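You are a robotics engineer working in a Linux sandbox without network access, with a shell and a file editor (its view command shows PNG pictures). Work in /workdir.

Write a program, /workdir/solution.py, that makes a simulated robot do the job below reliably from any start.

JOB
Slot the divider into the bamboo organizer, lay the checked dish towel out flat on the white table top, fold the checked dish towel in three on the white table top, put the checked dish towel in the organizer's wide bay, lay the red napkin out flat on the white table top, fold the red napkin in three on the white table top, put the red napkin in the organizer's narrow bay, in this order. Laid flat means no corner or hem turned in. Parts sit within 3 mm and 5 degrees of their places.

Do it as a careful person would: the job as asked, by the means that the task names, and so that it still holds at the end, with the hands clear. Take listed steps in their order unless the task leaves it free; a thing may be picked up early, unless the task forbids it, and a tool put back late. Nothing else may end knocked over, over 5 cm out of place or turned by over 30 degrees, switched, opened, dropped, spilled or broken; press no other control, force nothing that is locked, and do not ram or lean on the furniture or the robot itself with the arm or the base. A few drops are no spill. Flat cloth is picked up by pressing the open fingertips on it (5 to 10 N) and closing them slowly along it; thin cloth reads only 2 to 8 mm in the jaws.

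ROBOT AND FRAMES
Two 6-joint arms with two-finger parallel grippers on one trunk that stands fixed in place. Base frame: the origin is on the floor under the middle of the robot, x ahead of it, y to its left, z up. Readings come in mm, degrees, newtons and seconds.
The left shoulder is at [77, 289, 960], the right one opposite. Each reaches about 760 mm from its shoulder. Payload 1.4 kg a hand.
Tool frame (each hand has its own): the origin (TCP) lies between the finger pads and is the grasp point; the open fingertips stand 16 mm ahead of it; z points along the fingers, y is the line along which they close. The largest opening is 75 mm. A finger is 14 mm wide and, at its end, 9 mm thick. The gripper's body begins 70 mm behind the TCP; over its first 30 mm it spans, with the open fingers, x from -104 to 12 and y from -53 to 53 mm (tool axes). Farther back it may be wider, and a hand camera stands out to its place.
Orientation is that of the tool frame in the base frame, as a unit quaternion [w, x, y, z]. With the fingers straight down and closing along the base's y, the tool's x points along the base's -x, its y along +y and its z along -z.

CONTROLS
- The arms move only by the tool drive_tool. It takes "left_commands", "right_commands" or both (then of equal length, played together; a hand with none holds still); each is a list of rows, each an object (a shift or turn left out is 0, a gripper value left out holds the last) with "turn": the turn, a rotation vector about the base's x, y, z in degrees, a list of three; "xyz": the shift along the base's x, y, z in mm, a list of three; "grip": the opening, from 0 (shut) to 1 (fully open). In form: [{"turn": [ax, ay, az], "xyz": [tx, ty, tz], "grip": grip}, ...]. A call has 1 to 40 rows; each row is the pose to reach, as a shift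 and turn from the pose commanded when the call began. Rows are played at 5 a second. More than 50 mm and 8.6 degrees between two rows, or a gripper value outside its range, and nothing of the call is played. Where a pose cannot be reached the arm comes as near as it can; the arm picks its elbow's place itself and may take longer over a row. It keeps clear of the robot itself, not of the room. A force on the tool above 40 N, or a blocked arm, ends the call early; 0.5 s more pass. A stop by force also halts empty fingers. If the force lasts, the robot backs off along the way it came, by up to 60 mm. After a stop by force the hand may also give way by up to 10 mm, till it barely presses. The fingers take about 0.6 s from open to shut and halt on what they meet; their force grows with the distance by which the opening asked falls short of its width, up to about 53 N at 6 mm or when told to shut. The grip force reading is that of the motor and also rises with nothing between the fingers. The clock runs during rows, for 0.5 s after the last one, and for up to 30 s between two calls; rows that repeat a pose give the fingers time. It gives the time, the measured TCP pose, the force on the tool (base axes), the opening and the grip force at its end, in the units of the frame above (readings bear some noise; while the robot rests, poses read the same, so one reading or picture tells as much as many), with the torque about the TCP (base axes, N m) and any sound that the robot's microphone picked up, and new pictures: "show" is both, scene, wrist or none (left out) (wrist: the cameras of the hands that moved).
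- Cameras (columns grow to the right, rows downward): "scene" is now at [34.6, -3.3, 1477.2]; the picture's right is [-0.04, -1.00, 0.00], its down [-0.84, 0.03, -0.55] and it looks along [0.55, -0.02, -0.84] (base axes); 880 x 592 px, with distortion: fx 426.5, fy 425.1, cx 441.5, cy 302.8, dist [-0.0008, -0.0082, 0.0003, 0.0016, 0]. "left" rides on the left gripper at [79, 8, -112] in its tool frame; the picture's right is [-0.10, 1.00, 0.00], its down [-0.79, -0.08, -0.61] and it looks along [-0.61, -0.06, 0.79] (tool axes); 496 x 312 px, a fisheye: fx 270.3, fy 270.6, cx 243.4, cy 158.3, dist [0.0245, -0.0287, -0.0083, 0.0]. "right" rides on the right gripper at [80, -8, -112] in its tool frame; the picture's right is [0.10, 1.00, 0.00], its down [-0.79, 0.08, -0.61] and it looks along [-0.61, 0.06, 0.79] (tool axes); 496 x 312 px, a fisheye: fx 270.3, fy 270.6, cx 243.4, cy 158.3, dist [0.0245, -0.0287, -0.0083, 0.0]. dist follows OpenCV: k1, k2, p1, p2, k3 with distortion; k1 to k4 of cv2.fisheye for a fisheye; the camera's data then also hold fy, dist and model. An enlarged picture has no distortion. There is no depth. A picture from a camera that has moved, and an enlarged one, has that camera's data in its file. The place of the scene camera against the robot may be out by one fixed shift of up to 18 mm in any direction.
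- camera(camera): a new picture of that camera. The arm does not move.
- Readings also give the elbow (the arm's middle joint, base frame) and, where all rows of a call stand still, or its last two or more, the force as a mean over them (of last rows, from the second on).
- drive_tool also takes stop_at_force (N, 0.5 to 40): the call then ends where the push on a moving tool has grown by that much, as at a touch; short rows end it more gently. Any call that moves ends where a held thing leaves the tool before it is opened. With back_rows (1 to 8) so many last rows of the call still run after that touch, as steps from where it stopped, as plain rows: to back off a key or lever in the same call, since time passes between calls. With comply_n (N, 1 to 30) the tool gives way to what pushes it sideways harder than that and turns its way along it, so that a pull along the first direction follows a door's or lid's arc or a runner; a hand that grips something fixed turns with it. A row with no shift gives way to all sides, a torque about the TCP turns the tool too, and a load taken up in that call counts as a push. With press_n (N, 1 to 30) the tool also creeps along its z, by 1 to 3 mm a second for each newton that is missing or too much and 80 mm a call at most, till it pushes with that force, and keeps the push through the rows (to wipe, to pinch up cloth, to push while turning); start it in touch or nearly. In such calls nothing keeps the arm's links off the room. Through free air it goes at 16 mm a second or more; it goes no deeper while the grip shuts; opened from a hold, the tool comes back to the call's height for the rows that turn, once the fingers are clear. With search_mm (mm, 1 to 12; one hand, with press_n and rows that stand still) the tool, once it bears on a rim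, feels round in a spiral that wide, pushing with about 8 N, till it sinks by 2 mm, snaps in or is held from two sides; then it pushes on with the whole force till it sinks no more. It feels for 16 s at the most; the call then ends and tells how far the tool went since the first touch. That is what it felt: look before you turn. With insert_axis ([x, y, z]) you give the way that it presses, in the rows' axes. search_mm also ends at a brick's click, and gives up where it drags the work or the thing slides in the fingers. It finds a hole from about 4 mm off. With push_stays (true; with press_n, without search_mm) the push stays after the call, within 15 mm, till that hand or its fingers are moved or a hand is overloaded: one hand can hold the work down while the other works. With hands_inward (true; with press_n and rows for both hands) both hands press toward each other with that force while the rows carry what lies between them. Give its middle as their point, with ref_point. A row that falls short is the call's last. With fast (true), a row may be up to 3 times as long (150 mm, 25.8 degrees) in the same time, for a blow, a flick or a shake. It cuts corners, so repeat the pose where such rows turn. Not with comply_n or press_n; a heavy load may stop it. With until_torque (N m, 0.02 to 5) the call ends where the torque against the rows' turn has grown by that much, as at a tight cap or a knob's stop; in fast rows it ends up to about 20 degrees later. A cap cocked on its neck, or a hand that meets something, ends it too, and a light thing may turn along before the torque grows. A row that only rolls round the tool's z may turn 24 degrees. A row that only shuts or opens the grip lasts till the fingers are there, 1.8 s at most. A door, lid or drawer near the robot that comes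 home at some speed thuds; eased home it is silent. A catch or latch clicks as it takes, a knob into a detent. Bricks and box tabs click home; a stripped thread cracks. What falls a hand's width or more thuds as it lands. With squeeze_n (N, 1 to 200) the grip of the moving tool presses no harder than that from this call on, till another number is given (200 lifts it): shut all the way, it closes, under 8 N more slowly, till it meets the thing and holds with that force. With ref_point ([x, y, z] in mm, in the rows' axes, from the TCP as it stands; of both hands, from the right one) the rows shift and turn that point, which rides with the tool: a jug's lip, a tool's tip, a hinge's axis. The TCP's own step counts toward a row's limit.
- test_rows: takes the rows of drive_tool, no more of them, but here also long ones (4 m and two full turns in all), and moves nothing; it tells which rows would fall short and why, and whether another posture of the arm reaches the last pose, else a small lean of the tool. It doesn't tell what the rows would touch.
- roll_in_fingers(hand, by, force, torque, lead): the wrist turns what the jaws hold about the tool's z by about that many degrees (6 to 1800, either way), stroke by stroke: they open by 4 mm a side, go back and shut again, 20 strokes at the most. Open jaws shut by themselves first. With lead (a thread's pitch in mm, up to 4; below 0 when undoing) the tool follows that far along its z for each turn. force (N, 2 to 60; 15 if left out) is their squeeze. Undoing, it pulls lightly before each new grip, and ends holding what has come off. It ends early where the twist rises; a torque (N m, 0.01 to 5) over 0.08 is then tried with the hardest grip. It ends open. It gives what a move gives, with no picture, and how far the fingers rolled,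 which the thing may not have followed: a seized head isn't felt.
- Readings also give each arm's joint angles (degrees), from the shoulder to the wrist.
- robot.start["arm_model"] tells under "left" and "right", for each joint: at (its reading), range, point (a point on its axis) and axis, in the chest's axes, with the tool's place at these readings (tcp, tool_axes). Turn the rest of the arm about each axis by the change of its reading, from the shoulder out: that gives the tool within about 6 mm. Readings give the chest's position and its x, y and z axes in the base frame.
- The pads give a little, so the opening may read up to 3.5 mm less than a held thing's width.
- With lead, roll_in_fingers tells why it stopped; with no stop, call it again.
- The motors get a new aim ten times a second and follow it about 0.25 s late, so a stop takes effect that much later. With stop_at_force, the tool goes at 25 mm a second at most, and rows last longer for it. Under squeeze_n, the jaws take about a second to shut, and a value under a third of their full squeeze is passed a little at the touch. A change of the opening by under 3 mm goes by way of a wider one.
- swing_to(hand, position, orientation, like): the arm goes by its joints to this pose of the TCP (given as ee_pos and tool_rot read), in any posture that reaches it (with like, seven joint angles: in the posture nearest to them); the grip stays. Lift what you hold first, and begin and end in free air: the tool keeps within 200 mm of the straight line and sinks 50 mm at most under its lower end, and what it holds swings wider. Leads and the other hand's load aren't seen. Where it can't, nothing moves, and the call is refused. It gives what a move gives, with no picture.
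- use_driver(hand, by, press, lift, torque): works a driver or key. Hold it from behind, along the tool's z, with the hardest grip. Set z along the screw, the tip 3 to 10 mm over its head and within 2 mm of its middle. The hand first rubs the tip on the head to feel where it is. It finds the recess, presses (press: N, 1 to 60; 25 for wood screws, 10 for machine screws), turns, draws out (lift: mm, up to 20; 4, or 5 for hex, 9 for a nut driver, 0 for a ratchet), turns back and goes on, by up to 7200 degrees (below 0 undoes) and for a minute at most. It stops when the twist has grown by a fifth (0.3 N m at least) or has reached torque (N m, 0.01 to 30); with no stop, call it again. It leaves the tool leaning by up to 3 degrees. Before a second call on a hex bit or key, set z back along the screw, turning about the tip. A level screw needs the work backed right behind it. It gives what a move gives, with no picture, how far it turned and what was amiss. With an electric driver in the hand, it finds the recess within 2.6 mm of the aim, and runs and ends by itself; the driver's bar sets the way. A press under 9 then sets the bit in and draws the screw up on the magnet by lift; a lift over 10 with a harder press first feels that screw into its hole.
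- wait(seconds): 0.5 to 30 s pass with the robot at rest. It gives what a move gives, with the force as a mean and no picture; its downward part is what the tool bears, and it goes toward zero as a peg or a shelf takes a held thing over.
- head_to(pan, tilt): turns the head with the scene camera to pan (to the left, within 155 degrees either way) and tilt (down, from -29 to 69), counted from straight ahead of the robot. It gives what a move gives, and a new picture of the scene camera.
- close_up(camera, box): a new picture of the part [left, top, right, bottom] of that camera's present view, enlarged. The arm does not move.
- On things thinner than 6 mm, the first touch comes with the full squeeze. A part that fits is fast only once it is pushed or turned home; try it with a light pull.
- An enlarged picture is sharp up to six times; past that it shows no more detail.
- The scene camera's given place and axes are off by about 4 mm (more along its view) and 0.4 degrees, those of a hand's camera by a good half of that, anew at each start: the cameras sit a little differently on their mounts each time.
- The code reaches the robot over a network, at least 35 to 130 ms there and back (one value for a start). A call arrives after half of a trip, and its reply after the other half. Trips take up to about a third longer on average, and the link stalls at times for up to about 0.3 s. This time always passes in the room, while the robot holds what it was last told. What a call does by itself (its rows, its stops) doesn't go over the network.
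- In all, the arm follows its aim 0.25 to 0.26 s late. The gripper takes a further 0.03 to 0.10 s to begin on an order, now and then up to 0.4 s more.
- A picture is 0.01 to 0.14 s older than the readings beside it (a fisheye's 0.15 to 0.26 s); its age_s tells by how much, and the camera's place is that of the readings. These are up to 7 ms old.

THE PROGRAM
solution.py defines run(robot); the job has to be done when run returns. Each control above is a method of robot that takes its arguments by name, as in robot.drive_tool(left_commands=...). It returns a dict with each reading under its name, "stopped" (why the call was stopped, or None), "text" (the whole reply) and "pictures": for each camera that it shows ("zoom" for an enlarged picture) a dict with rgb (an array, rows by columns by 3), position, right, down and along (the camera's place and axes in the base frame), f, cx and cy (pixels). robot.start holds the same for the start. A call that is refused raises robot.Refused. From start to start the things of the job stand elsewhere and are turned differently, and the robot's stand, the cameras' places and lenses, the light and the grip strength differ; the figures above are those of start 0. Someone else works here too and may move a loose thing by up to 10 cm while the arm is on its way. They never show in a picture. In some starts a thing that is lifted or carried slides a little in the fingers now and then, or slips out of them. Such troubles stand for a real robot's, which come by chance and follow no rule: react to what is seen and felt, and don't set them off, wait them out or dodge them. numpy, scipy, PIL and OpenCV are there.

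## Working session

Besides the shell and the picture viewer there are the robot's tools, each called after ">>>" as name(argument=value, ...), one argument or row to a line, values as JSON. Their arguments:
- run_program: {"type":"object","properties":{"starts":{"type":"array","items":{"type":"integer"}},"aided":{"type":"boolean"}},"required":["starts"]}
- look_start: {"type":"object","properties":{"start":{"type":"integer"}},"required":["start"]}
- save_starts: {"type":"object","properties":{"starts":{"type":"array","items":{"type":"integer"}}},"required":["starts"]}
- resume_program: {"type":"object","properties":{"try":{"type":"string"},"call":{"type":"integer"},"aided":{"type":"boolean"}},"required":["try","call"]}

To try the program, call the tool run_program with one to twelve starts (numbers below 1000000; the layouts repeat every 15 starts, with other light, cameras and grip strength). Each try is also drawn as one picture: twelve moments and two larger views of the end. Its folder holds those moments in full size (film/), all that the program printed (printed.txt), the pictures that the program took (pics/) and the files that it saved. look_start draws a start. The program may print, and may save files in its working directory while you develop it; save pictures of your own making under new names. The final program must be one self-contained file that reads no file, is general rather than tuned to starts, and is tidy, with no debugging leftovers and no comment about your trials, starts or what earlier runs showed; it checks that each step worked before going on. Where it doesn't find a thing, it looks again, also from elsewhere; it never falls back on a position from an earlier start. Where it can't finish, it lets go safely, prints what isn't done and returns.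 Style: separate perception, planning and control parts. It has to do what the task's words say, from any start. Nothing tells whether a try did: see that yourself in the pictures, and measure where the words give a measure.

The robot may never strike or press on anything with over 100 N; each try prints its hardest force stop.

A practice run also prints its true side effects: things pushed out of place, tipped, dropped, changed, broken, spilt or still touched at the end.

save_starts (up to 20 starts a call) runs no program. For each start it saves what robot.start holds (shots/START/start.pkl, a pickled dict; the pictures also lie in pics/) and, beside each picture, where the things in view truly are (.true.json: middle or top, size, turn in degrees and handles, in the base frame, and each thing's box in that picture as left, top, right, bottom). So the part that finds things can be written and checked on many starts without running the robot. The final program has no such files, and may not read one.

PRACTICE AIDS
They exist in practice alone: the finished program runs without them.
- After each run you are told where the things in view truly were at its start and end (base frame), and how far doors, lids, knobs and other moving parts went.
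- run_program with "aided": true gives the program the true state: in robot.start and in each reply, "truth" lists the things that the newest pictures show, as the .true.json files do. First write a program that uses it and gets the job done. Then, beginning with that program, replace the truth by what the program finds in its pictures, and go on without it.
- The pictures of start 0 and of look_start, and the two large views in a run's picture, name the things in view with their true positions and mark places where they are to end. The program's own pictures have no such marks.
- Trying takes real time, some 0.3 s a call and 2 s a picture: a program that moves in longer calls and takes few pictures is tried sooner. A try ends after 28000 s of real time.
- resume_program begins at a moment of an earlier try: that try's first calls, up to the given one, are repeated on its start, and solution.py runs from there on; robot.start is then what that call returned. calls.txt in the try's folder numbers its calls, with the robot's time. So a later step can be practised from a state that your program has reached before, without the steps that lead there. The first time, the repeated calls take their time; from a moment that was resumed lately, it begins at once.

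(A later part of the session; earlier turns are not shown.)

```bash
cd /workdir; cat src/a_base.py src/b_see.py
```

```text
"""Slot the divider into the organizer, then flatten, fold in three and stow the towel and the napkin.

Parts: geometry, the arm model, perception, planning, control, and the job that ties them together.
Lengths are in mm, angles in degrees, forces in newtons, all in the base frame.
"""
import re
from collections import Counter
from contextlib import suppress
from dataclasses import dataclass
from itertools import combinations, permutations, product, takewhile

import cv2
import numpy as np
from scipy import ndimage, optimize
from scipy.spatial.transform import Rotation

SIDE = {"left": 1.0, "right": -1.0}
OTHER = {"left": "right", "right": "left"}
UP = np.array([0.0, 0.0, 1.0])


class Setback(Exception):
    """A step did not work; the caller may look again and retry."""


# ---------------------------------------------------------------------------------------------
# Geometry
# ---------------------------------------------------------------------------------------------

def norm(v):
    return np.linalg.norm(v, axis=-1)


def unit(v):
    v = np.asarray(v, float)
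    return v / np.maximum(norm(v), 1e-9)[..., None]


def heading(angle):
    """The level unit vector (x, y) with this bearing."""
    return np.array([np.cos(np.radians(angle)), np.sin(np.radians(angle))])


def bearing(v):
    return np.degrees(np.arctan2(v[1], v[0]))


def wrap(angle, period=360.0):
    return (angle + period / 2) % period - period / 2


def leftward(v):
    return np.array([-v[1], v[0]])


def at_height(xy, z):
    return np.array([xy[0], xy[1], z], float)


def turn(axis, angle):
    return Rotation.from_rotvec(unit(axis) * angle, degrees=True).as_matrix()


def turn_between(start, end):
    """The rotation vector that takes one orientation to another."""
    return Rotation.from_matrix(end @ start.T).as_rotvec(degrees=True)


# ---------------------------------------------------------------------------------------------
# Arm model
# ---------------------------------------------------------------------------------------------

FINGER_REACH = 16.0
FULL_OPENING = 75.0
FOOT = {hand: np.array([60.0, 300.0 * side, 960.0]) for hand, side in SIDE.items()}
SHOULDER_OFFSET, UPPER_ARM, FOREARM, FOREARM_KINK, WRIST_LINK = 20.0, 264.0, 252.3, 13.8, 74.1
STAND_FRONT, STAND_TOP = 172.0, 850.0
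WRIST_TO_TCP = np.array([44.0, 0.0, 166.3])
JOINT_LOW = np.array([-148.0, -88.0, 28.0, -88.0, 2.0, -118.0])
JOINT_HIGH = np.array([173.0, 118.0, 175.0, 84.0, 178.0, 118.0])
# Balls (x, y, z, radius in the tool frame) that cover the fingers, the gripper and its camera.
HAND_BALLS = np.array([
    [0, 0, 0, 18], [-8, 0, -32, 32], [-20, 25, -78, 36], [-20, -25, -78, 36], [-72, 22, -85, 36],
    [-72, -22, -85, 36], [-50, 22, -52, 29], [-50, -22, -52, 29], [-44, 0, -128, 38], [35, 0, -105, 18],
    [82, 0, -114, 22]], float)
# A finger's outline: height over the tip, reach toward the tool's -x, thickness.
FINGER_OUTLINE = np.array([[0, 7, 4], [10, 15, 6], [20, 23, 8], [30, 32, 12], [40, 41, 16], [48, 49, 20],
                           [55, 60, 23], [62, 77, 26], [68, 100, 28]], float)


@dataclass
class Pose:
    """A hand's fingertip point and tool orientation."""
    tip: np.ndarray
    rot: np.ndarray

    @property
    def tcp(self):
        return self.tip - FINGER_REACH * self.rot[:, 2]

    def shifted(self, shift):
        return Pose(self.tip + shift, self.rot)

    def turned(self, axis, angle):
        return Pose(self.tip, turn(axis, angle) @ self.rot)

    def toward(self, other, share):
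        part = Rotation.from_rotvec(turn_between(self.rot, other.rot) * share, degrees=True)
        return Pose(self.tip + (other.tip - self.tip) * share, part.as_matrix() @ self.rot)


def pointing(yaw=0.0, pitch=0.0, roll=0.0):
    """Fingers down, facing `yaw`; `pitch` swings them that way and `roll` to its left."""
    facing = Rotation.from_euler("ZXY", [yaw, roll, -pitch], degrees=True)
    return facing.as_matrix() @ np.diag([-1.0, 1.0, -1.0])


def azimuth(hand, point):
    return bearing(np.asarray(point)[:2] - FOOT[hand][:2])


def posture(hand, pose):
    """Joint angles and link points for a pose, or None where the arm is too short."""
    wrist = pose.tcp - pose.rot @ WRIST_TO_TCP
    swing = azimuth(hand, wrist)
    out, across = at_height(heading(swing), 0), at_height(heading(swing + 90), 0)
    fingers = pose.rot[:, 2]
    dip = np.arctan2(fingers @ out, fingers[2]) % (2 * np.pi)
    along = np.sin(dip) * out + np.cos(dip) * UP
    front = np.sin(dip) * UP - np.cos(dip) * out
    shoulder, knuckle = FOOT[hand] + SHOULDER_OFFSET * out, wrist - WRIST_LINK * along
    span = knuckle - shoulder
    cosine = (span @ span - UPPER_ARM ** 2 - FOREARM ** 2) / (2 * UPPER_ARM * FOREARM)
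    if abs(cosine) > 1:
        return None
    bend = np.arccos(cosine)
    lift = np.arctan2(span @ out, span[2]) - np.arctan2(FOREARM * np.sin(bend), UPPER_ARM + FOREARM * cosine)
    elbow = shoulder + UPPER_ARM * (np.sin(lift) * out + np.cos(lift) * UP)
    angles = np.degrees([0, lift, bend, dip - lift - bend, np.arccos(np.clip(fingers @ across, -1, 1)),
                         np.arctan2(pose.rot[:, 1] @ front, -pose.rot[:, 0] @ front)])
    angles += [-SIDE[hand] * swing, 0, FOREARM_KINK, -FOREARM_KINK, 0, 0]
    over = np.cos(lift + bend) * -out + np.sin(lift + bend) * UP
    return angles, (shoulder, elbow, elbow + 55 * over, knuckle, wrist, front)


def joint_room(hand, pose):
    """Degrees left to the nearest joint limit; negative where the pose is out of reach."""
    found = posture(hand, pose)
    return -99.0 if found is None else min((found[0] - JOINT_LOW).min(), (JOINT_HIGH - found[0]).min())


def stand_room(pose):
    """How far the hand's camera keeps from the crossbar of the robot's stand."""
    x, _, z = pose.tcp + pose.rot @ HAND_BALLS[-1, :3]
    return max(x - STAND_FRONT, z - STAND_TOP) - HAND_BALLS[-1, 3]


def within_reach(hand, pose, room=3.0):
    """The pose with the fingers leant just as far as the stand and the arm's length need."""
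    for _ in range(30):
        if stand_room(pose) > 3:
            break
        pose = pose.turned([0, 1, 0], 1.0)
    axis = at_height(heading(azimuth(hand, pose.tip) - 90), 0)
    for lean in np.arange(0.0, 80.0, 1.5):
        leant = pose.turned(axis, lean)
        if joint_room(hand, leant) >= room:
            return leant
    return pose


def hand_balls(pose):
    return np.c_[pose.tcp + HAND_BALLS[:, :3] @ pose.rot.T, HAND_BALLS[:, 3]]


def hand_points(pose, opening):
    """Points on the outline of the fingers and on the camera's underside."""
    points = [[x, way * (opening / 2 + thickness), -height] for height, reach, thickness in FINGER_OUTLINE
              for x in (7, -reach / 2, -reach) for way in (-1, 1)]
    points += [[x, y, z] for x, z in ((82, -122), (99, -139)) for y in (-22, 22)]
    return pose.tip + np.array(points) @ pose.rot.T


def arm_balls(hand, pose):
    """Balls (x, y, z, radius) that cover the whole arm."""
    found = posture(hand, pose)
    if found is None:
        return hand_balls(pose)
    shoulder, elbow, crest, knuckle, wrist, front = found[1]
    links = [(shoulder, elbow, 52, 6), (crest, knuckle, 46, 6), (wrist, wrist + 72 * front, 36, 3)]
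    balls = [np.c_[np.linspace(a, b, count), np.full(count, radius)] for a, b, radius, count in links]
    return np.vstack(balls + [hand_balls(pose)])


def gap_between(first, second):
    """The least distance between two sets of balls."""
    return (norm(first[:, None, :3] - second[None, :, :3]) - first[:, None, 3] - second[None, :, 3]).min()


def arm_gap(poses):
    return gap_between(*(arm_balls(hand, poses[hand]) for hand in SIDE))


class ArmErrors:
    """How a hand's true pose, in the frame that the scene camera measures in, differs from its reading.

    The model is an offset for each joint, a shift of the whole arm and a shift of the hand.
    """
    SPREAD = np.array([0.5, 0.15, 0.15, 3.0, 2.5, 4.0, 10.0, 10.0, 10.0, 0.4, 0.4, 0.4])

    def __init__(self, hand):
        self.hand = hand
        self.values = np.zeros(len(self.SPREAD))
        self.trim = np.zeros(3)
        self.camera = np.zeros(3)

    def effects(self, pose):
        """The shift and turn of the fingertips for a unit of each model value."""
        shoulder, elbow, _, knuckle, wrist, front = posture(self.hand, within_reach(self.hand, pose, -20))[1]
        across = at_height(heading(azimuth(self.hand, wrist) + 90), 0)
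        joints = [(FOOT[self.hand], UP), (shoulder, across), (elbow, across), (knuckle, across),
                  (wrist, front), (wrist, pose.rot[:, 2])]
        turning = [np.r_[np.radians(np.cross(axis, pose.tip - point)), axis] for point, axis in joints]
        return np.c_[np.transpose(turning), np.eye(6, 3), np.eye(6, 3) @ pose.rot]

    def correct(self, pose, sign=1.0):
        """The true pose for a reading; with sign -1, the reading for a true pose."""
        error = self.effects(pose) @ self.values + np.r_[self.trim, 0, 0, 0]
        return displaced(pose, sign * error)


def displaced(pose, error):
    return Pose(pose.tip + error[:3], Rotation.from_rotvec(error[3:], degrees=True).as_matrix() @ pose.rot)


# ---------------------------------------------------------------------------------------------
# The things of the job
# ---------------------------------------------------------------------------------------------

ORGANIZER_SIZE = np.array([314.0, 298.0, 45.0])
ORGANIZER_WALL, ORGANIZER_FLOOR, SLOT_OFFSET = 7.0, 5.0, 23.0
RIM = ORGANIZER_SIZE[2] - ORGANIZER_FLOOR
DIVIDER_SIZE = np.array([298.0, 8.0, 52.0])
REST_SIZE = np.array([140.0, 44.0, 22.0])
REST_FLOOR = 6.0
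TABLE_HEIGHT, TABLE_FACE = 740.0, 18.5
HAND_SIGHT_BIAS = 1.2


@dataclass(frozen=True)
class Cloth:
    name: str
    length: float
    width: float
    checked: bool
    wide_bay: bool


TOWEL = Cloth("checked dish towel", 382.0, 262.0, True, True)
NAPKIN = Cloth("red napkin", 243.0, 243.0, False, False)


@dataclass
class Box:
    centre: np.ndarray
    rot: np.ndarray
    size: np.ndarray

    SIGNS = np.array([[i, j, k] for i in (-1, 1) for j in (-1, 1) for k in (-1, 1)])
    EDGES = np.array([(a, b) for a, b in combinations(range(8), 2) if a ^ b in (1, 2, 4)])

    @classmethod
    def standing(cls, xy, foot, yaw, size):
        return cls(at_height(xy, foot + size[2] / 2), turn(UP, yaw), size)

    @property
    def yaw(self):
        return bearing(self.rot[:, 0])

    @property
    def foot(self):
        return self.centre[2] - self.size[2] / 2

    def point(self, local):
        return self.centre + np.asarray(local, float) @ self.rot.T

    def moved(self, shift, pitch=0.0, yaw=0.0):
        """The box shifted along its own axes and turned about them."""
        return Box(self.point(shift), self.rot @ turn([0, 1, 0], pitch) @ turn(UP, yaw), self.size)

    def offset(self, other):
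        """Where another box's middle lies along this box's axes."""
        return (other.centre - self.centre) @ self.rot

    def corners(self):
        return self.point(self.SIGNS * self.size / 2)

    def distance(self, points):
        return norm(np.maximum(np.abs((points - self.centre) @ self.rot) - self.size / 2, 0))

    def outside(self, origin, rays):
        """The angle (radians) by which each ray from the origin passes outside the box's silhouette."""
        corners = unit(self.corners() - origin)
        planes = unit(np.cross(corners[self.EDGES[:, 0]], corners[self.EDGES[:, 1]]))
        sides = planes @ corners.T
        planes = np.vstack([planes[sides.max(1) < 1e-7], -planes[sides.min(1) > -1e-7]])
        return (rays @ planes.T).max(1)


# ---------------------------------------------------------------------------------------------
# Perception
# ---------------------------------------------------------------------------------------------

class Picture:
    """A camera's picture with its optics, and its colours measured against the white table."""

    def __init__(self, data):
        self.origin = np.array(data["position"], float)
        self.axes = np.array([data["right"], data["down"], data["along"]], float)
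        self.focal = data["f"]
        self.matrix = np.array([[data["f"], 0, data["cx"]], [0, data.get("fy", data["f"]), data["cy"]], [0, 0, 1.0]])
        self.distortion = np.array(data.get("dist", np.zeros(5)), float)
        self.lens = cv2.fisheye if data.get("model") == "fisheye" else cv2
        self.rgb = cv2.GaussianBlur(np.asarray(data["rgb"], np.float32), (0, 0), 0.8)
        logs = np.log(self.rgb + 4)
        blue = logs[..., 2][self.rgb.max(2) < 250]
        low, high = np.percentile(blue, [85, 97])
        logs -= np.median(logs[(logs[..., 2] >= low) & (logs[..., 2] <= high)], axis=0)
        self.warm, self.red, self.light = logs[..., 0] - logs[..., 2], logs[..., 0] - logs[..., 1], logs.mean(2)

    def remount(self, read, true, slip):
        """Put a hand's camera where it is with the hand at `true` rather than at `read`, and slipped on its mount."""
        change = true.rot @ read.rot.T
        self.origin = true.tip + change @ (self.origin - read.tip) + true.rot @ slip
        self.axes = self.axes @ change.T
        return self

    def project(self, points):
        local = ((np.reshape(points, (-1, 3)) - self.origin) @ self.axes.T)
        local[:, 2] = np.maximum(local[:, 2], 1e-3)
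        pixels = self.lens.projectPoints(local[:, None], np.zeros(3), np.zeros(3), self.matrix, self.distortion)[0]
        return pixels.reshape(np.shape(points)[:-1] + (2,))

    def rays(self, pixels):
        flat = self.lens.undistortPoints(np.array(pixels, float).reshape(-1, 1, 2), self.matrix, self.distortion)[:, 0]
        return unit(np.c_[flat, np.ones(len(flat))] @ self.axes)

    @staticmethod
    def sample(layer, pixels):
        return ndimage.map_coordinates(layer, [pixels[..., 1], pixels[..., 0]], order=1, cval=np.nan)

    def wood(self):
        return (self.warm > 0.45) & (self.red < 0.62 * self.warm) & (self.light > -1.9)


class TopView:
    """A picture redrawn as seen from above on a level plane: rows run along x, columns along y."""

    def __init__(self, picture, low, high, level, step=1.0):
        self.low, self.step = np.floor(np.asarray(low, float)[:2]), step
        xs, ys = (np.arange(self.low[i], high[i], step) for i in (0, 1))
        self.points = np.dstack(np.meshgrid(xs, ys, indexing="ij") + (np.full((len(xs), len(ys)), level),))
        pixels = picture.project(self.points)
        layers = [picture.sample(layer, pixels) for layer in (picture.warm, picture.red, picture.light)]
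        self.seen = np.isfinite(layers[0])
        self.warm, self.red, self.light = (np.nan_to_num(layer).astype(np.float32) for layer in layers)
        self.wood = (self.warm > 0.45) & (self.red < 0.62 * self.warm) & (self.light > -1.9)

    def disc(self, radius):
        size = 2 * int(round(radius / self.step)) + 1
        return cv2.getStructuringElement(cv2.MORPH_ELLIPSE, (size, size))

    def morph(self, mask, operation, radius):
< truncated lines 374-504 >
...return [Box.standing([x, y], level + REST_FLOOR, yaw, DIVIDER_SIZE),
            Box.standing([x, y] + heading(yaw) * slid, level, yaw, REST_SIZE)]


def fit_divider(picture, guess, gate):
    """The upright divider near a guess, also against wood; gives its box and the length of outline that agrees."""
    def boxes_for(values):
        return [guess.moved(values[:3], *values[3:])]

    values, agreeing = fit_boxes(picture, boxes_for, np.zeros(5), [8, 1.0, 0.2, 0.1, 0.4], gate, against_wood=True)
    return boxes_for(values)[0], agreeing


def standing_places(picture, organizer):
    """Where the divider may stand askew in the organizer, judged by the long, straight edges within it."""
    top = organizer.foot + ORGANIZER_FLOOR + DIVIDER_SIZE[2]
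    view = TopView(picture, organizer.centre - 150, organizer.centre + 150, top)
    slopes = (ndimage.gaussian_filter(view.light, 1.0, order=order) for order in ((0, 1), (1, 0)))
    edges = cv2.Canny(*((1000 * slope).astype(np.int16) for slope in slopes), 10, 20, L2gradient=True)
    lines = cv2.HoughLinesP(edges, 1, np.pi / 360, 100, minLineLength=180, maxLineGap=25)
    ends = [] if lines is None else view.low + lines.reshape(-1, 2, 2)[..., ::-1]
    places = [Box.standing((a + b) / 2, top - DIVIDER_SIZE[2], wrap(bearing(b - a), 180), DIVIDER_SIZE) for a, b in ends]
    return [place.moved([place.offset(organizer)[0], aside, 0]) for place, aside in product(places, (-4, 4))
            if abs(wrap(place.yaw - organizer.yaw, 90)) > 3]


def fit_held_divider(hand_picture, scene_picture, guess, organizer):
    """Where the divider hangs over the organizer: the hand's camera tells how far aside and askew, the scene camera how far ahead."""
    def seen_from_hand(values):
        rot = Rotation.from_rotvec(values[3:], degrees=True).as_matrix()
        return [Box(guess.centre + values[:3] + rot @ (organizer.centre - guess.centre), rot @ organizer.rot, organizer.size), guess]

    values, agreeing = fit_boxes(hand_picture, seen_from_hand, np.zeros(6), [3, 3, 3, 1, 1, 1], 15)
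    if agreeing > 200:
        guess = guess.moved([0, -values[:3] @ guess.rot[:, 1] - HAND_SIGHT_BIAS, 0], yaw=-values[5])
    values, _ = fit_boxes(scene_picture, lambda v: [guess.moved([v[0], v[1], 0], yaw=v[2]), organizer], np.zeros(3), [8, 0.3, 0.25], 25)
    divider = guess.moved([values[0], values[1], 0], yaw=values[2])
    rays = wood_edge_rays(scene_picture)
    own = rays[organizer.outside(scene_picture.origin, rays) > 0.003]
    log('held', agreeing, values, np.sum(np.abs(divider.outside(scene_picture.origin, own)) < 0.0015), len(own))  # dev
    if np.sum(np.abs(divider.outside(scene_picture.origin, own)) < 0.0025) < 20:
        raise Setback("the divider is not seen in the hand")
    return divider


def camera_slip(picture, pose):
    """How far (tool axes) a hand's camera sits from its given place, judged by where it sees the shut fingertips."""
    steps = np.arange(-12.0, 12.01, 0.25)

    def brightening(start, way):
        points = pose.tip + (np.array(start, float) + steps[:, None] * way) @ pose.rot.T
        return np.gradient(ndimage.gaussian_filter1d(picture.sample(picture.light, picture.project(points)), 2))

    slopes = [brightening([7, 0, back], [0, 1, 0]) for back in (-6, -9, -12)]
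    aside = np.median([steps[np.argmin(slope)] + steps[np.argmax(slope)] for slope in slopes]) / 2
    slip = -np.array([0, aside, steps[np.argmax(brightening([7, aside, 0], UP))]])
    sight = unit((pose.tip - picture.origin) @ pose.rot)
    return slip - (slip @ sight) * sight


def fit_arm_errors(errors, views, touches, organizer):
    """Set an arm's error model from (read pose, picture) views of the organizer and read poses on the table."""
    sights = []
    for pose, picture in views:
        rays = wood_edge_rays(picture)
        near = np.abs(organizer.outside(picture.origin, rays)) < 0.2
        sights.append((pose, errors.effects(pose), (picture.origin - pose.tip) @ pose.rot, rays[near] @ pose.rot))

    def misses(values):
        angles = []
        for pose, effects, origin, rays in sights:
            true = displaced(pose, effects @ values)
            angles.append(organizer.outside(true.tip + true.rot @ origin, rays @ true.rot.T))
        return np.degrees(np.concatenate(angles))

    def agreement(values, scale):
        return np.sum(np.exp(-(misses(values) / scale) ** 2))

    heights = [(pose.tip[2] - organizer.foot, errors.effects(pose)[2]) for pose in touches]
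    twists = [np.r_[0, 0, 0, wrist, np.zeros(6)] for wrist in product(np.arange(-7.5, 8.0, 2.5), repeat=3)]
    starts = [errors.values] + ([] if touches else sorted(twists, key=lambda values: -agreement(values, 1.5))[:4])
    fits = [robust_fit(misses, np.zeros(len(errors.SPREAD)), errors.SPREAD, (1.5, 0.6, 0.3),
                       lambda trial: [3 * (height + effect @ trial) for height, effect in heights], start)
            for start in starts]
    values = max(fits, key=lambda fit: agreement(fit, 0.4))
    if agreement(values, 0.4) < 250:
        raise Setback(f"the {errors.hand} hand's camera does not see enough of the organizer")
    errors.values = values


@dataclass
class Corner:
    point: np.ndarray
    outward: np.ndarray
    flaw: float


def resampled(line):
    """A closed outline, lightly smoothed, with a point every mm."""
    line = ndimage.gaussian_filter1d(line.astype(float), 1.0, axis=0, mode="wrap")
    run = np.r_[0, np.cumsum(norm(np.roll(line, -1, 0) - line))]
    marks = np.arange(0, run[-1], 1.0)
    return np.c_[tuple(np.interp(marks, run, np.r_[line[:, i], line[0, i]]) for i in (0, 1))]


def find_corners(line, reach=30):
    """Places where two straight stretches of the outline meet at about a right angle."""
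    before, after = unit(np.roll(line, 20, 0) - line), unit(np.roll(line, -20, 0) - line)
    convex = after[:, 0] * before[:, 1] - after[:, 1] * before[:, 0] > 0
    bend = np.where(convex, 180 - np.degrees(np.arccos(np.clip(np.sum(before * after, 1), -1, 1))), 0)
    corners = []
    for i in np.nonzero((bend > 45) & (bend == ndimage.maximum_filter1d(bend, 31, mode="wrap")))[0]:
        middles, edges, wobble = [], [], 0.0
        for way in (-1, 1):
            stretch = line[(i + way * np.arange(5, reach)) % len(line)]
            middles.append(stretch.mean(0))
            along = np.linalg.svd(stretch - middles[-1], full_matrices=False)[2][0]
            edges.append(along * np.sign(along @ (stretch[-1] - stretch[0])))
            wobble += np.std((stretch - middles[-1]) @ leftward(along))
        angle = np.degrees(np.arccos(np.clip(edges[0] @ edges[1], -1, 1)))
        if not 40 < angle < 135:
            continue
        point = middles[0] + edges[0] * np.linalg.solve(np.c_[edges[0], -edges[1]], middles[1] - middles[0])[0]
        blunt = norm(line - point).min()
        flaw = abs(angle - 90) / 12 + wobble / 1.2 + max(blunt - 2, 0) / 2.5
        corners.append(Corner(point if blunt < 5 else line[i], -unit(edges[0] + edges[1]), flaw))
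    return corners


@dataclass
class Sheet:
    """A rectangle on the table: `depth` long away from the robot (`ahead`), `span` long to the left (`across`)."""
    centre: np.ndarray
    yaw: float
    depth: float
    span: float

    SIGNS = ((-1, -1), (1, -1), (1, 1), (-1, 1))

    @classmethod
    def along(cls, line):
        """The rectangle that an outline follows for the most part."""
        centre, _, yaw = least_rectangle(line)
        yaw = wrap(yaw, 90)
        for _ in range(3):
            axes = np.array([heading(yaw), heading(yaw + 90)])
            local = (line - centre) @ axes.T
            half = np.percentile(np.abs(local), 90, axis=0)
            offsets, slopes, weights = np.zeros((2, 2)), [], []
            for axis, (end, sign) in product((0, 1), enumerate((-1, 1))):
                side = local[(sign * local[:, axis] > 0) & (np.abs(local[:, 1 - axis]) < 0.75 * half[1 - axis])]
                slope, offsets[axis, end] = np.polyfit(side[:, 1 - axis], side[:, axis], 1) if len(side) > 9 else (0, 0)
                slopes.append(slope if axis else -slope)
                weights.append(half[1 - axis] ** 2)
            centre = centre + offsets.mean(1) @ axes
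            yaw += np.degrees(np.average(slopes, weights=weights))
        return cls(centre, yaw, *(offsets[:, 1] - offsets[:, 0]))

    @property
    def ahead(self):
        return heading(self.yaw)

    @property
    def across(self):
        return heading(self.yaw + 90)

    def point(self, ahead, across):
        return self.centre + ahead * self.ahead + across * self.across

    def corners(self):
        return np.array([self.point(ahead * self.depth / 2, across * self.span / 2) for ahead, across in self.SIGNS])

    def beyond(self, points):
        """How far each point lies outside the rectangle; negative inside."""
        local = (points - self.centre) @ np.c_[self.ahead, self.across]
        return (np.abs(local) - [self.depth / 2, self.span / 2]).max(-1)


def signed_depth(line, point):
    """How far inside a closed line a point lies; negative outside."""
    return cv2.pointPolygonTest(np.asarray(line, np.float32), tuple(map(float, point[:2])), True)


class Sighting:
    """A cloth as the scene camera sees it."""

    def __init__(self, cloth, view, line):
        self.cloth, self.view = cloth, view
        self.line = resampled(line)
        self.cover = area(self.line) / (cloth.length * cloth.width)
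        self.middle = self.line.mean(0)
        self.sheet = Sheet.along(self.line)
        self.corners = find_corners(self.line)

    def depth(self, point):
        return signed_depth(self.line, point)

    def inset(self, point, inward, depth):
        """The place on the line through `point` that lies this deep inside the outline."""
        places = point + np.arange(-25.0, 45.0)[:, None] * inward
        return next((place for place in places if self.depth(place) >= depth), point + depth * inward)

    def corner_toward(self, way):
        """The corner that best stands for the cloth's own corner in this direction; else the outline's tip there."""
        tip = self.line[np.argmax(self.line @ way)]
        choice = [corner for corner in self.corners if corner.outward @ way > 0.35] + [Corner(tip, way, 5.0)]
        return max(choice, key=lambda corner: corner.point @ way + 40 * corner.outward @ way - 25 * corner.flaw)

    def turned(self):
        """By how much a fairly spread cloth is turned from lying with its long hems across."""
        sheet = self.sheet
        lengthwise = self.cloth.length > self.cloth.width and sheet.depth > sheet.span + 40
        return (sheet.yaw - lengthwise * np.copysign(90, sheet.yaw)) * (self.cover > 0.5)

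    def own_corners(self):
        """The cloth's four corners, in the sheet's order; None where one is missing or blunt."""
        sharp = [corner.point for corner in self.corners if corner.flaw < 3.5]
        found = [min(sharp, key=lambda point: norm(point - place), default=np.zeros(2)) for place in self.sheet.corners()]
        return np.array(found) if norm(found - self.sheet.corners()).max() < 25 else None

    def slack(self):
        """By how many mm the cloth falls short of lying flat: a hump, a pleat or a turned hem shortens it."""
        corners = self.own_corners()
        if corners is None:
            return np.inf
        sizes = np.array([self.cloth.width, self.cloth.length])
        short = np.r_[np.tile(sizes, 2) - norm(np.roll(corners, -1, 0) - corners), sizes - [self.sheet.depth, self.sheet.span]]
        return max(short.max(), max(abs(signed_depth(corners, point)) for point in self.line[::3]) - 2)

    def fold_error(self):
        """By how many mm the outline differs from that of the cloth folded in three."""
        strip = Sheet(self.sheet.centre, self.sheet.yaw, self.cloth.width + 4, self.cloth.length / 3 + 2)
        return max(abs(self.sheet.span - strip.span), abs(self.sheet.depth - strip.depth), strip.beyond(self.line).max())


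def misplacement(sighting, bay):
    """The shift that takes a strip off the walls of its bay, which the camera sees over the near one; None if it lies well."""
    local = (sighting.line - bay.centre) @ np.c_[bay.ahead, bay.across]
    (near, right), (far, left) = np.percentile(local, [2, 98], axis=0)
    half, shift = sighting.cloth.width / 2, np.zeros(2)
    if far > bay.depth / 2 + 4 and near > 26 - bay.depth / 2:
        shift[0] = 20 - bay.depth / 2 - near
    elif near < 20 - bay.depth / 2 and far < 2 * half - bay.depth / 2 - 6:
        shift[0] = half - far
    if left > bay.span / 2 + 4 or right < -bay.span / 2 - 16:
        shift[1] = -(left + right) / 2
    log('in bay', near + bay.depth / 2, bay.depth / 2 - far, bay.span / 2 - left, right + bay.span / 2, shift)  # dev
    return shift[0] * bay.ahead + shift[1] * bay.across if shift.any() else None


def hidden_by_fingers(points, origin, pose, opening):
    """Which points the hand's own fingers hide from its camera."""
    eye, local = (origin - pose.tip) @ pose.rot, (points - pose.tip) @ pose.rot
    share = (eye[0] - 4) / np.maximum(eye[0] - local[..., 0], 1e-3)
    crossing = eye + (local - eye) * share[..., None]
    height, aside = -crossing[..., 2], np.abs(crossing[..., 1])
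    return (height > 55) | ((height > -4) & (aside < opening / 2 + 9 + 0.6 * height))


def match_views(sighting, picture, pose, opening, level, reach=18):
    """By how much the hand's camera sees the cloth round the fingertips shifted, and how well it matches."""
    spot, half = pose.tip[:2], 60 if sighting.cloth.checked else 100
    close = TopView(picture, np.floor(spot) - half, np.floor(spot) + half + 0.5, level)
    foreign = close.morph(close.wood | ((close.light < -1.1) & (close.dye(sighting.cloth) < 0.3)), cv2.MORPH_DILATE, 3)
    usable = close.seen & ~foreign & ~hidden_by_fingers(close.points, picture.origin, pose, opening)
    weight = (usable * np.exp(-norm(close.points[..., :2] - spot) ** 2 / (half ** 2 / 2))).astype(np.float32)
    weight /= max(weight.sum(), 1e-6)
    patch = cv2.GaussianBlur(close.dye(sighting.cloth), (0, 0), 1.5)
    patch -= np.sum(weight * patch)
    first = np.round(close.low - sighting.view.low).astype(int) - reach
    size = 2 * (half + reach) + 1
    known = cv2.warpAffine(cv2.GaussianBlur(sighting.view.dye(sighting.cloth), (0, 0), 1.5),
                           np.array([[1.0, 0, -first[1]], [0, 1.0, -first[0]]]), (size, size))
    mean, square, joint = (cv2.matchTemplate(a, b, cv2.TM_CCORR)
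                             for a, b in ((known, weight), (known ** 2, weight), (known, weight * patch)))
    likeness = joint / np.sqrt((square - mean ** 2 + 1e-3) * (np.sum(weight * patch ** 2) + 1e-3))
    shifts = reach - np.dstack(np.mgrid[:2 * reach + 1, :2 * reach + 1])
    best = np.unravel_index(np.argmax(likeness - 0.06 * (norm(shifts) / reach) ** 2), likeness.shape)
    return shifts[best].astype(float), float(likeness[best])
```

```bash
cd /workdir; sed -n 138,275p src/b_see.py
```

```text
        return cv2.getStructuringElement(cv2.MORPH_ELLIPSE, (size, size))

    def morph(self, mask, operation, radius):
        pad = int(radius / self.step) + 2
        done = cv2.morphologyEx(np.pad(mask, pad).astype(np.uint8), operation, self.disc(radius))
        return done[pad:-pad, pad:-pad] > 0

    def outlines(self, mask, least_area):
        """Counter-clockwise outlines of the mask's patches, the largest first."""
        found = cv2.findContours(mask.astype(np.uint8), cv2.RETR_EXTERNAL, cv2.CHAIN_APPROX_NONE)[0]
        lines = [self.low + self.step * contour[:, 0, ::-1] for contour in found]
        lines = [line if area(line) > 0 else line[::-1] for line in lines if abs(area(line)) >= least_area]
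        return sorted(lines, key=area, reverse=True)

    def dye(self, cloth):
        """From 0 to 1, how strongly each cell shows the cloth's colour."""
        return np.clip(-self.warm / 0.6 if cloth.checked else (self.red - 0.55 * np.clip(self.warm, 0, 0.9)) / 0.5, 0, 1)

    def cloth_mask(self, cloth):
        dye = self.dye(cloth)
        if not cloth.checked:
            return self.morph(self.morph(dye > 0.5, cv2.MORPH_CLOSE, 4 + self.step), cv2.MORPH_OPEN, 1)
        blue = self.morph((dye > 0.75) & (self.light < -0.5), cv2.MORPH_OPEN, 1)
        hem_line = cv2.morphologyEx(self.light + self.warm, cv2.MORPH_BLACKHAT, self.disc(2)) > 0.2
        hem_line &= ~self.morph(self.morph(self.warm > 0.35, cv2.MORPH_OPEN, 2), cv2.MORPH_DILATE, 9)
        tinged = (hem_line | ((dye > 0.22) & (self.light < -0.2))) & self.morph(blue, cv2.MORPH_DILATE, 23)
        return self.morph(self.morph(tinged, cv2.MORPH_CLOSE, 13), cv2.MORPH_OPEN, 1)


def area(line):
    return 0.5 * np.sum(line[:, 0] * np.roll(line[:, 1], -1) - line[:, 1] * np.roll(line[:, 0], -1))


def least_rectangle(points):
    """Centre, side lengths (the longer first) and bearing of the longer side."""
    centre, sides, angle = cv2.minAreaRect(np.asarray(points, np.float32))
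    return np.array(centre), np.sort(sides)[::-1], wrap(angle + (0 if sides[0] >= sides[1] else 90), 180)


def robust_fit(misses, guess, spread, scales, firm=lambda values: [], start=None):
    """The values near `guess` that make most of `misses(values)` and all of `firm(values)` small."""
    guess = np.asarray(guess, float)
    values = guess if start is None else start
    for scale in scales:
        def cost(trial):
            miss = misses(trial) / scale
            return np.r_[0.5 * np.sign(miss) * np.sqrt(np.log1p(miss ** 2)), (trial - guess) / spread, firm(trial)]
        values = optimize.least_squares(cost, values, x_scale=spread, xtol=1e-4, ftol=1e-4, max_nfev=30).x
    return values


def wood_patches(view, eye, least_radius, apart_from=None):
    """Centre, sides and bearing of each wooden patch that lies wholly in the view, the largest first."""
    wood = ndimage.binary_fill_holes(view.wood)
    if apart_from:
        wood &= apart_from.outside(eye, unit(view.points.reshape(-1, 3) - eye)).reshape(wood.shape) > 0.006
    lines = view.outlines(view.morph(wood, cv2.MORPH_OPEN, least_radius), 3000)
    patches = [least_rectangle(line) for line in lines if line[:, 1].max() < view.points[0, -1, 1] - view.step]
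    return [(centre - 0.03 * (centre - eye[:2]), sides, yaw) for centre, sides, yaw in patches]


def wood_edge_rays(picture):
    """Rays through the edges where wood stands against the white table."""
    wood = picture.wood()
    found = cv2.findContours(wood.astype(np.uint8), cv2.RETR_LIST, cv2.CHAIN_APPROX_NONE)[0]
    cells = np.vstack([np.zeros((1, 2), int)] + [contour[::3, 0] for contour in found if len(contour) > 30])
    slope = np.gradient(cv2.GaussianBlur(wood.astype(np.float32), (0, 0), 2.5))
    outward = -unit(np.c_[slope[1][cells[:, 1], cells[:, 0]], slope[0][cells[:, 1], cells[:, 0]]])
    steps = np.linspace(-4, 4, 17)
    across = cells[:, None] + outward[:, None] * steps[:, None]
    blue, warm, light = (picture.sample(layer, across) for layer in (picture.rgb[..., 2], picture.warm, picture.light))
    clear = np.isfinite(blue).all(1) & (np.abs(warm[:, -1]) < 0.3) & (light[:, -1] > -1.0) & (blue[:, -1] > 1.5 * blue[:, 0])
    clear[0] = False
    rise = np.clip(np.diff(blue[clear]), 0, None) ** 3
    offset = rise @ (steps[1:] + steps[:-1]) / 2 / rise.sum(1)
    return picture.rays(cells[clear] + outward[clear] * offset[:, None]) if clear.any() else np.zeros((0, 3))


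def shade_edge_rays(picture, box):
    """Rays through the edges within wood that run like the box's silhouette, with the lighter side inward."""
    down, right = (ndimage.gaussian_filter(picture.light, 1.2, order=order) for order in ((1, 0), (0, 1)))
    edges = cv2.Canny(*((1000 * slope).astype(np.int16) for slope in (right, down)), 7, 12, L2gradient=True)
    rows, columns = np.nonzero((edges > 0) & ndimage.binary_erosion(picture.wood(), iterations=3))
    cells, lighter = np.c_[columns, rows][::3], unit(np.c_[right[rows, columns], down[rows, columns]])[::3]
    if not len(cells):
        return np.zeros((0, 3))
    rays = picture.rays(cells)
    inward = box.outside(picture.origin, rays) - box.outside(picture.origin, picture.rays(cells + lighter))
    return rays[inward * picture.focal > 0.75]


def fit_boxes(picture, boxes_for, guess, spread, gate, against_wood=False):
    """Fit boxes to the wood's outline; gives the values and the length of outline (mm) that agrees.

    Only edges within `gate` mm of the first guess's silhouette count.
    """
    rays = wood_edge_rays(picture)
    if against_wood:
        rays = np.vstack([rays, shade_edge_rays(picture, boxes_for(guess)[0])])
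    distance = norm(boxes_for(guess)[0].centre - picture.origin)

    def misses(values):
        return distance * np.min([box.outside(picture.origin, rays) for box in boxes_for(values)], axis=0)

    rays = rays[np.abs(misses(guess)) < gate]
    if len(rays) < 20:
        return np.asarray(guess, float), 0.0
    values = robust_fit(misses, guess, np.asarray(spread, float), (gate / 3, 2.0, 0.7))
    return values, np.sum(np.abs(misses(values)) < 1.5) * 3 * distance / picture.focal


def front_edge(view):
    """The x of the table's front edge, which the camera sees with the board's face below it."""
    profile = np.median(view.light[:, np.abs(view.points[0, :, 1]) < 300], axis=1)
    last_dark = np.nonzero(profile[:int(200 / view.step)] < -0.45)[0]
    if not len(last_dark):
        raise Setback("the table's front edge is not in view")
    return view.points[last_dark[-1], 0, 0] + TABLE_FACE


def slot_side(picture, organizer):
    """1 or -1: to which side of the organizer's middle the slot's ribs stand on its far wall."""
    def ribbing(side):
        across, height = np.meshgrid(side * SLOT_OFFSET + np.arange(-16.0, 16.0), np.arange(-8.0, 16.0, 2))
        wall = np.full(across.shape, ORGANIZER_SIZE[0] / 2 - ORGANIZER_WALL - 5)
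        light = picture.sample(picture.light, picture.project(organizer.point(np.dstack([wall, across, height]))))
        return np.nanmean(np.abs(np.diff(np.nanmean(light, axis=0))))
    return max((1, -1), key=ribbing)


def divider_in_rest(values, level):
    """The divider and its rest for their place, their yaw and how far the rest is off the divider's middle."""
    x, y, yaw, slid = values
    return [Box.standing([x, y], level + REST_FLOOR, yaw, DIVIDER_SIZE),
            Box.standing([x, y] + heading(yaw) * slid, level, yaw, REST_SIZE)]


def fit_divider(picture, guess, gate):
```

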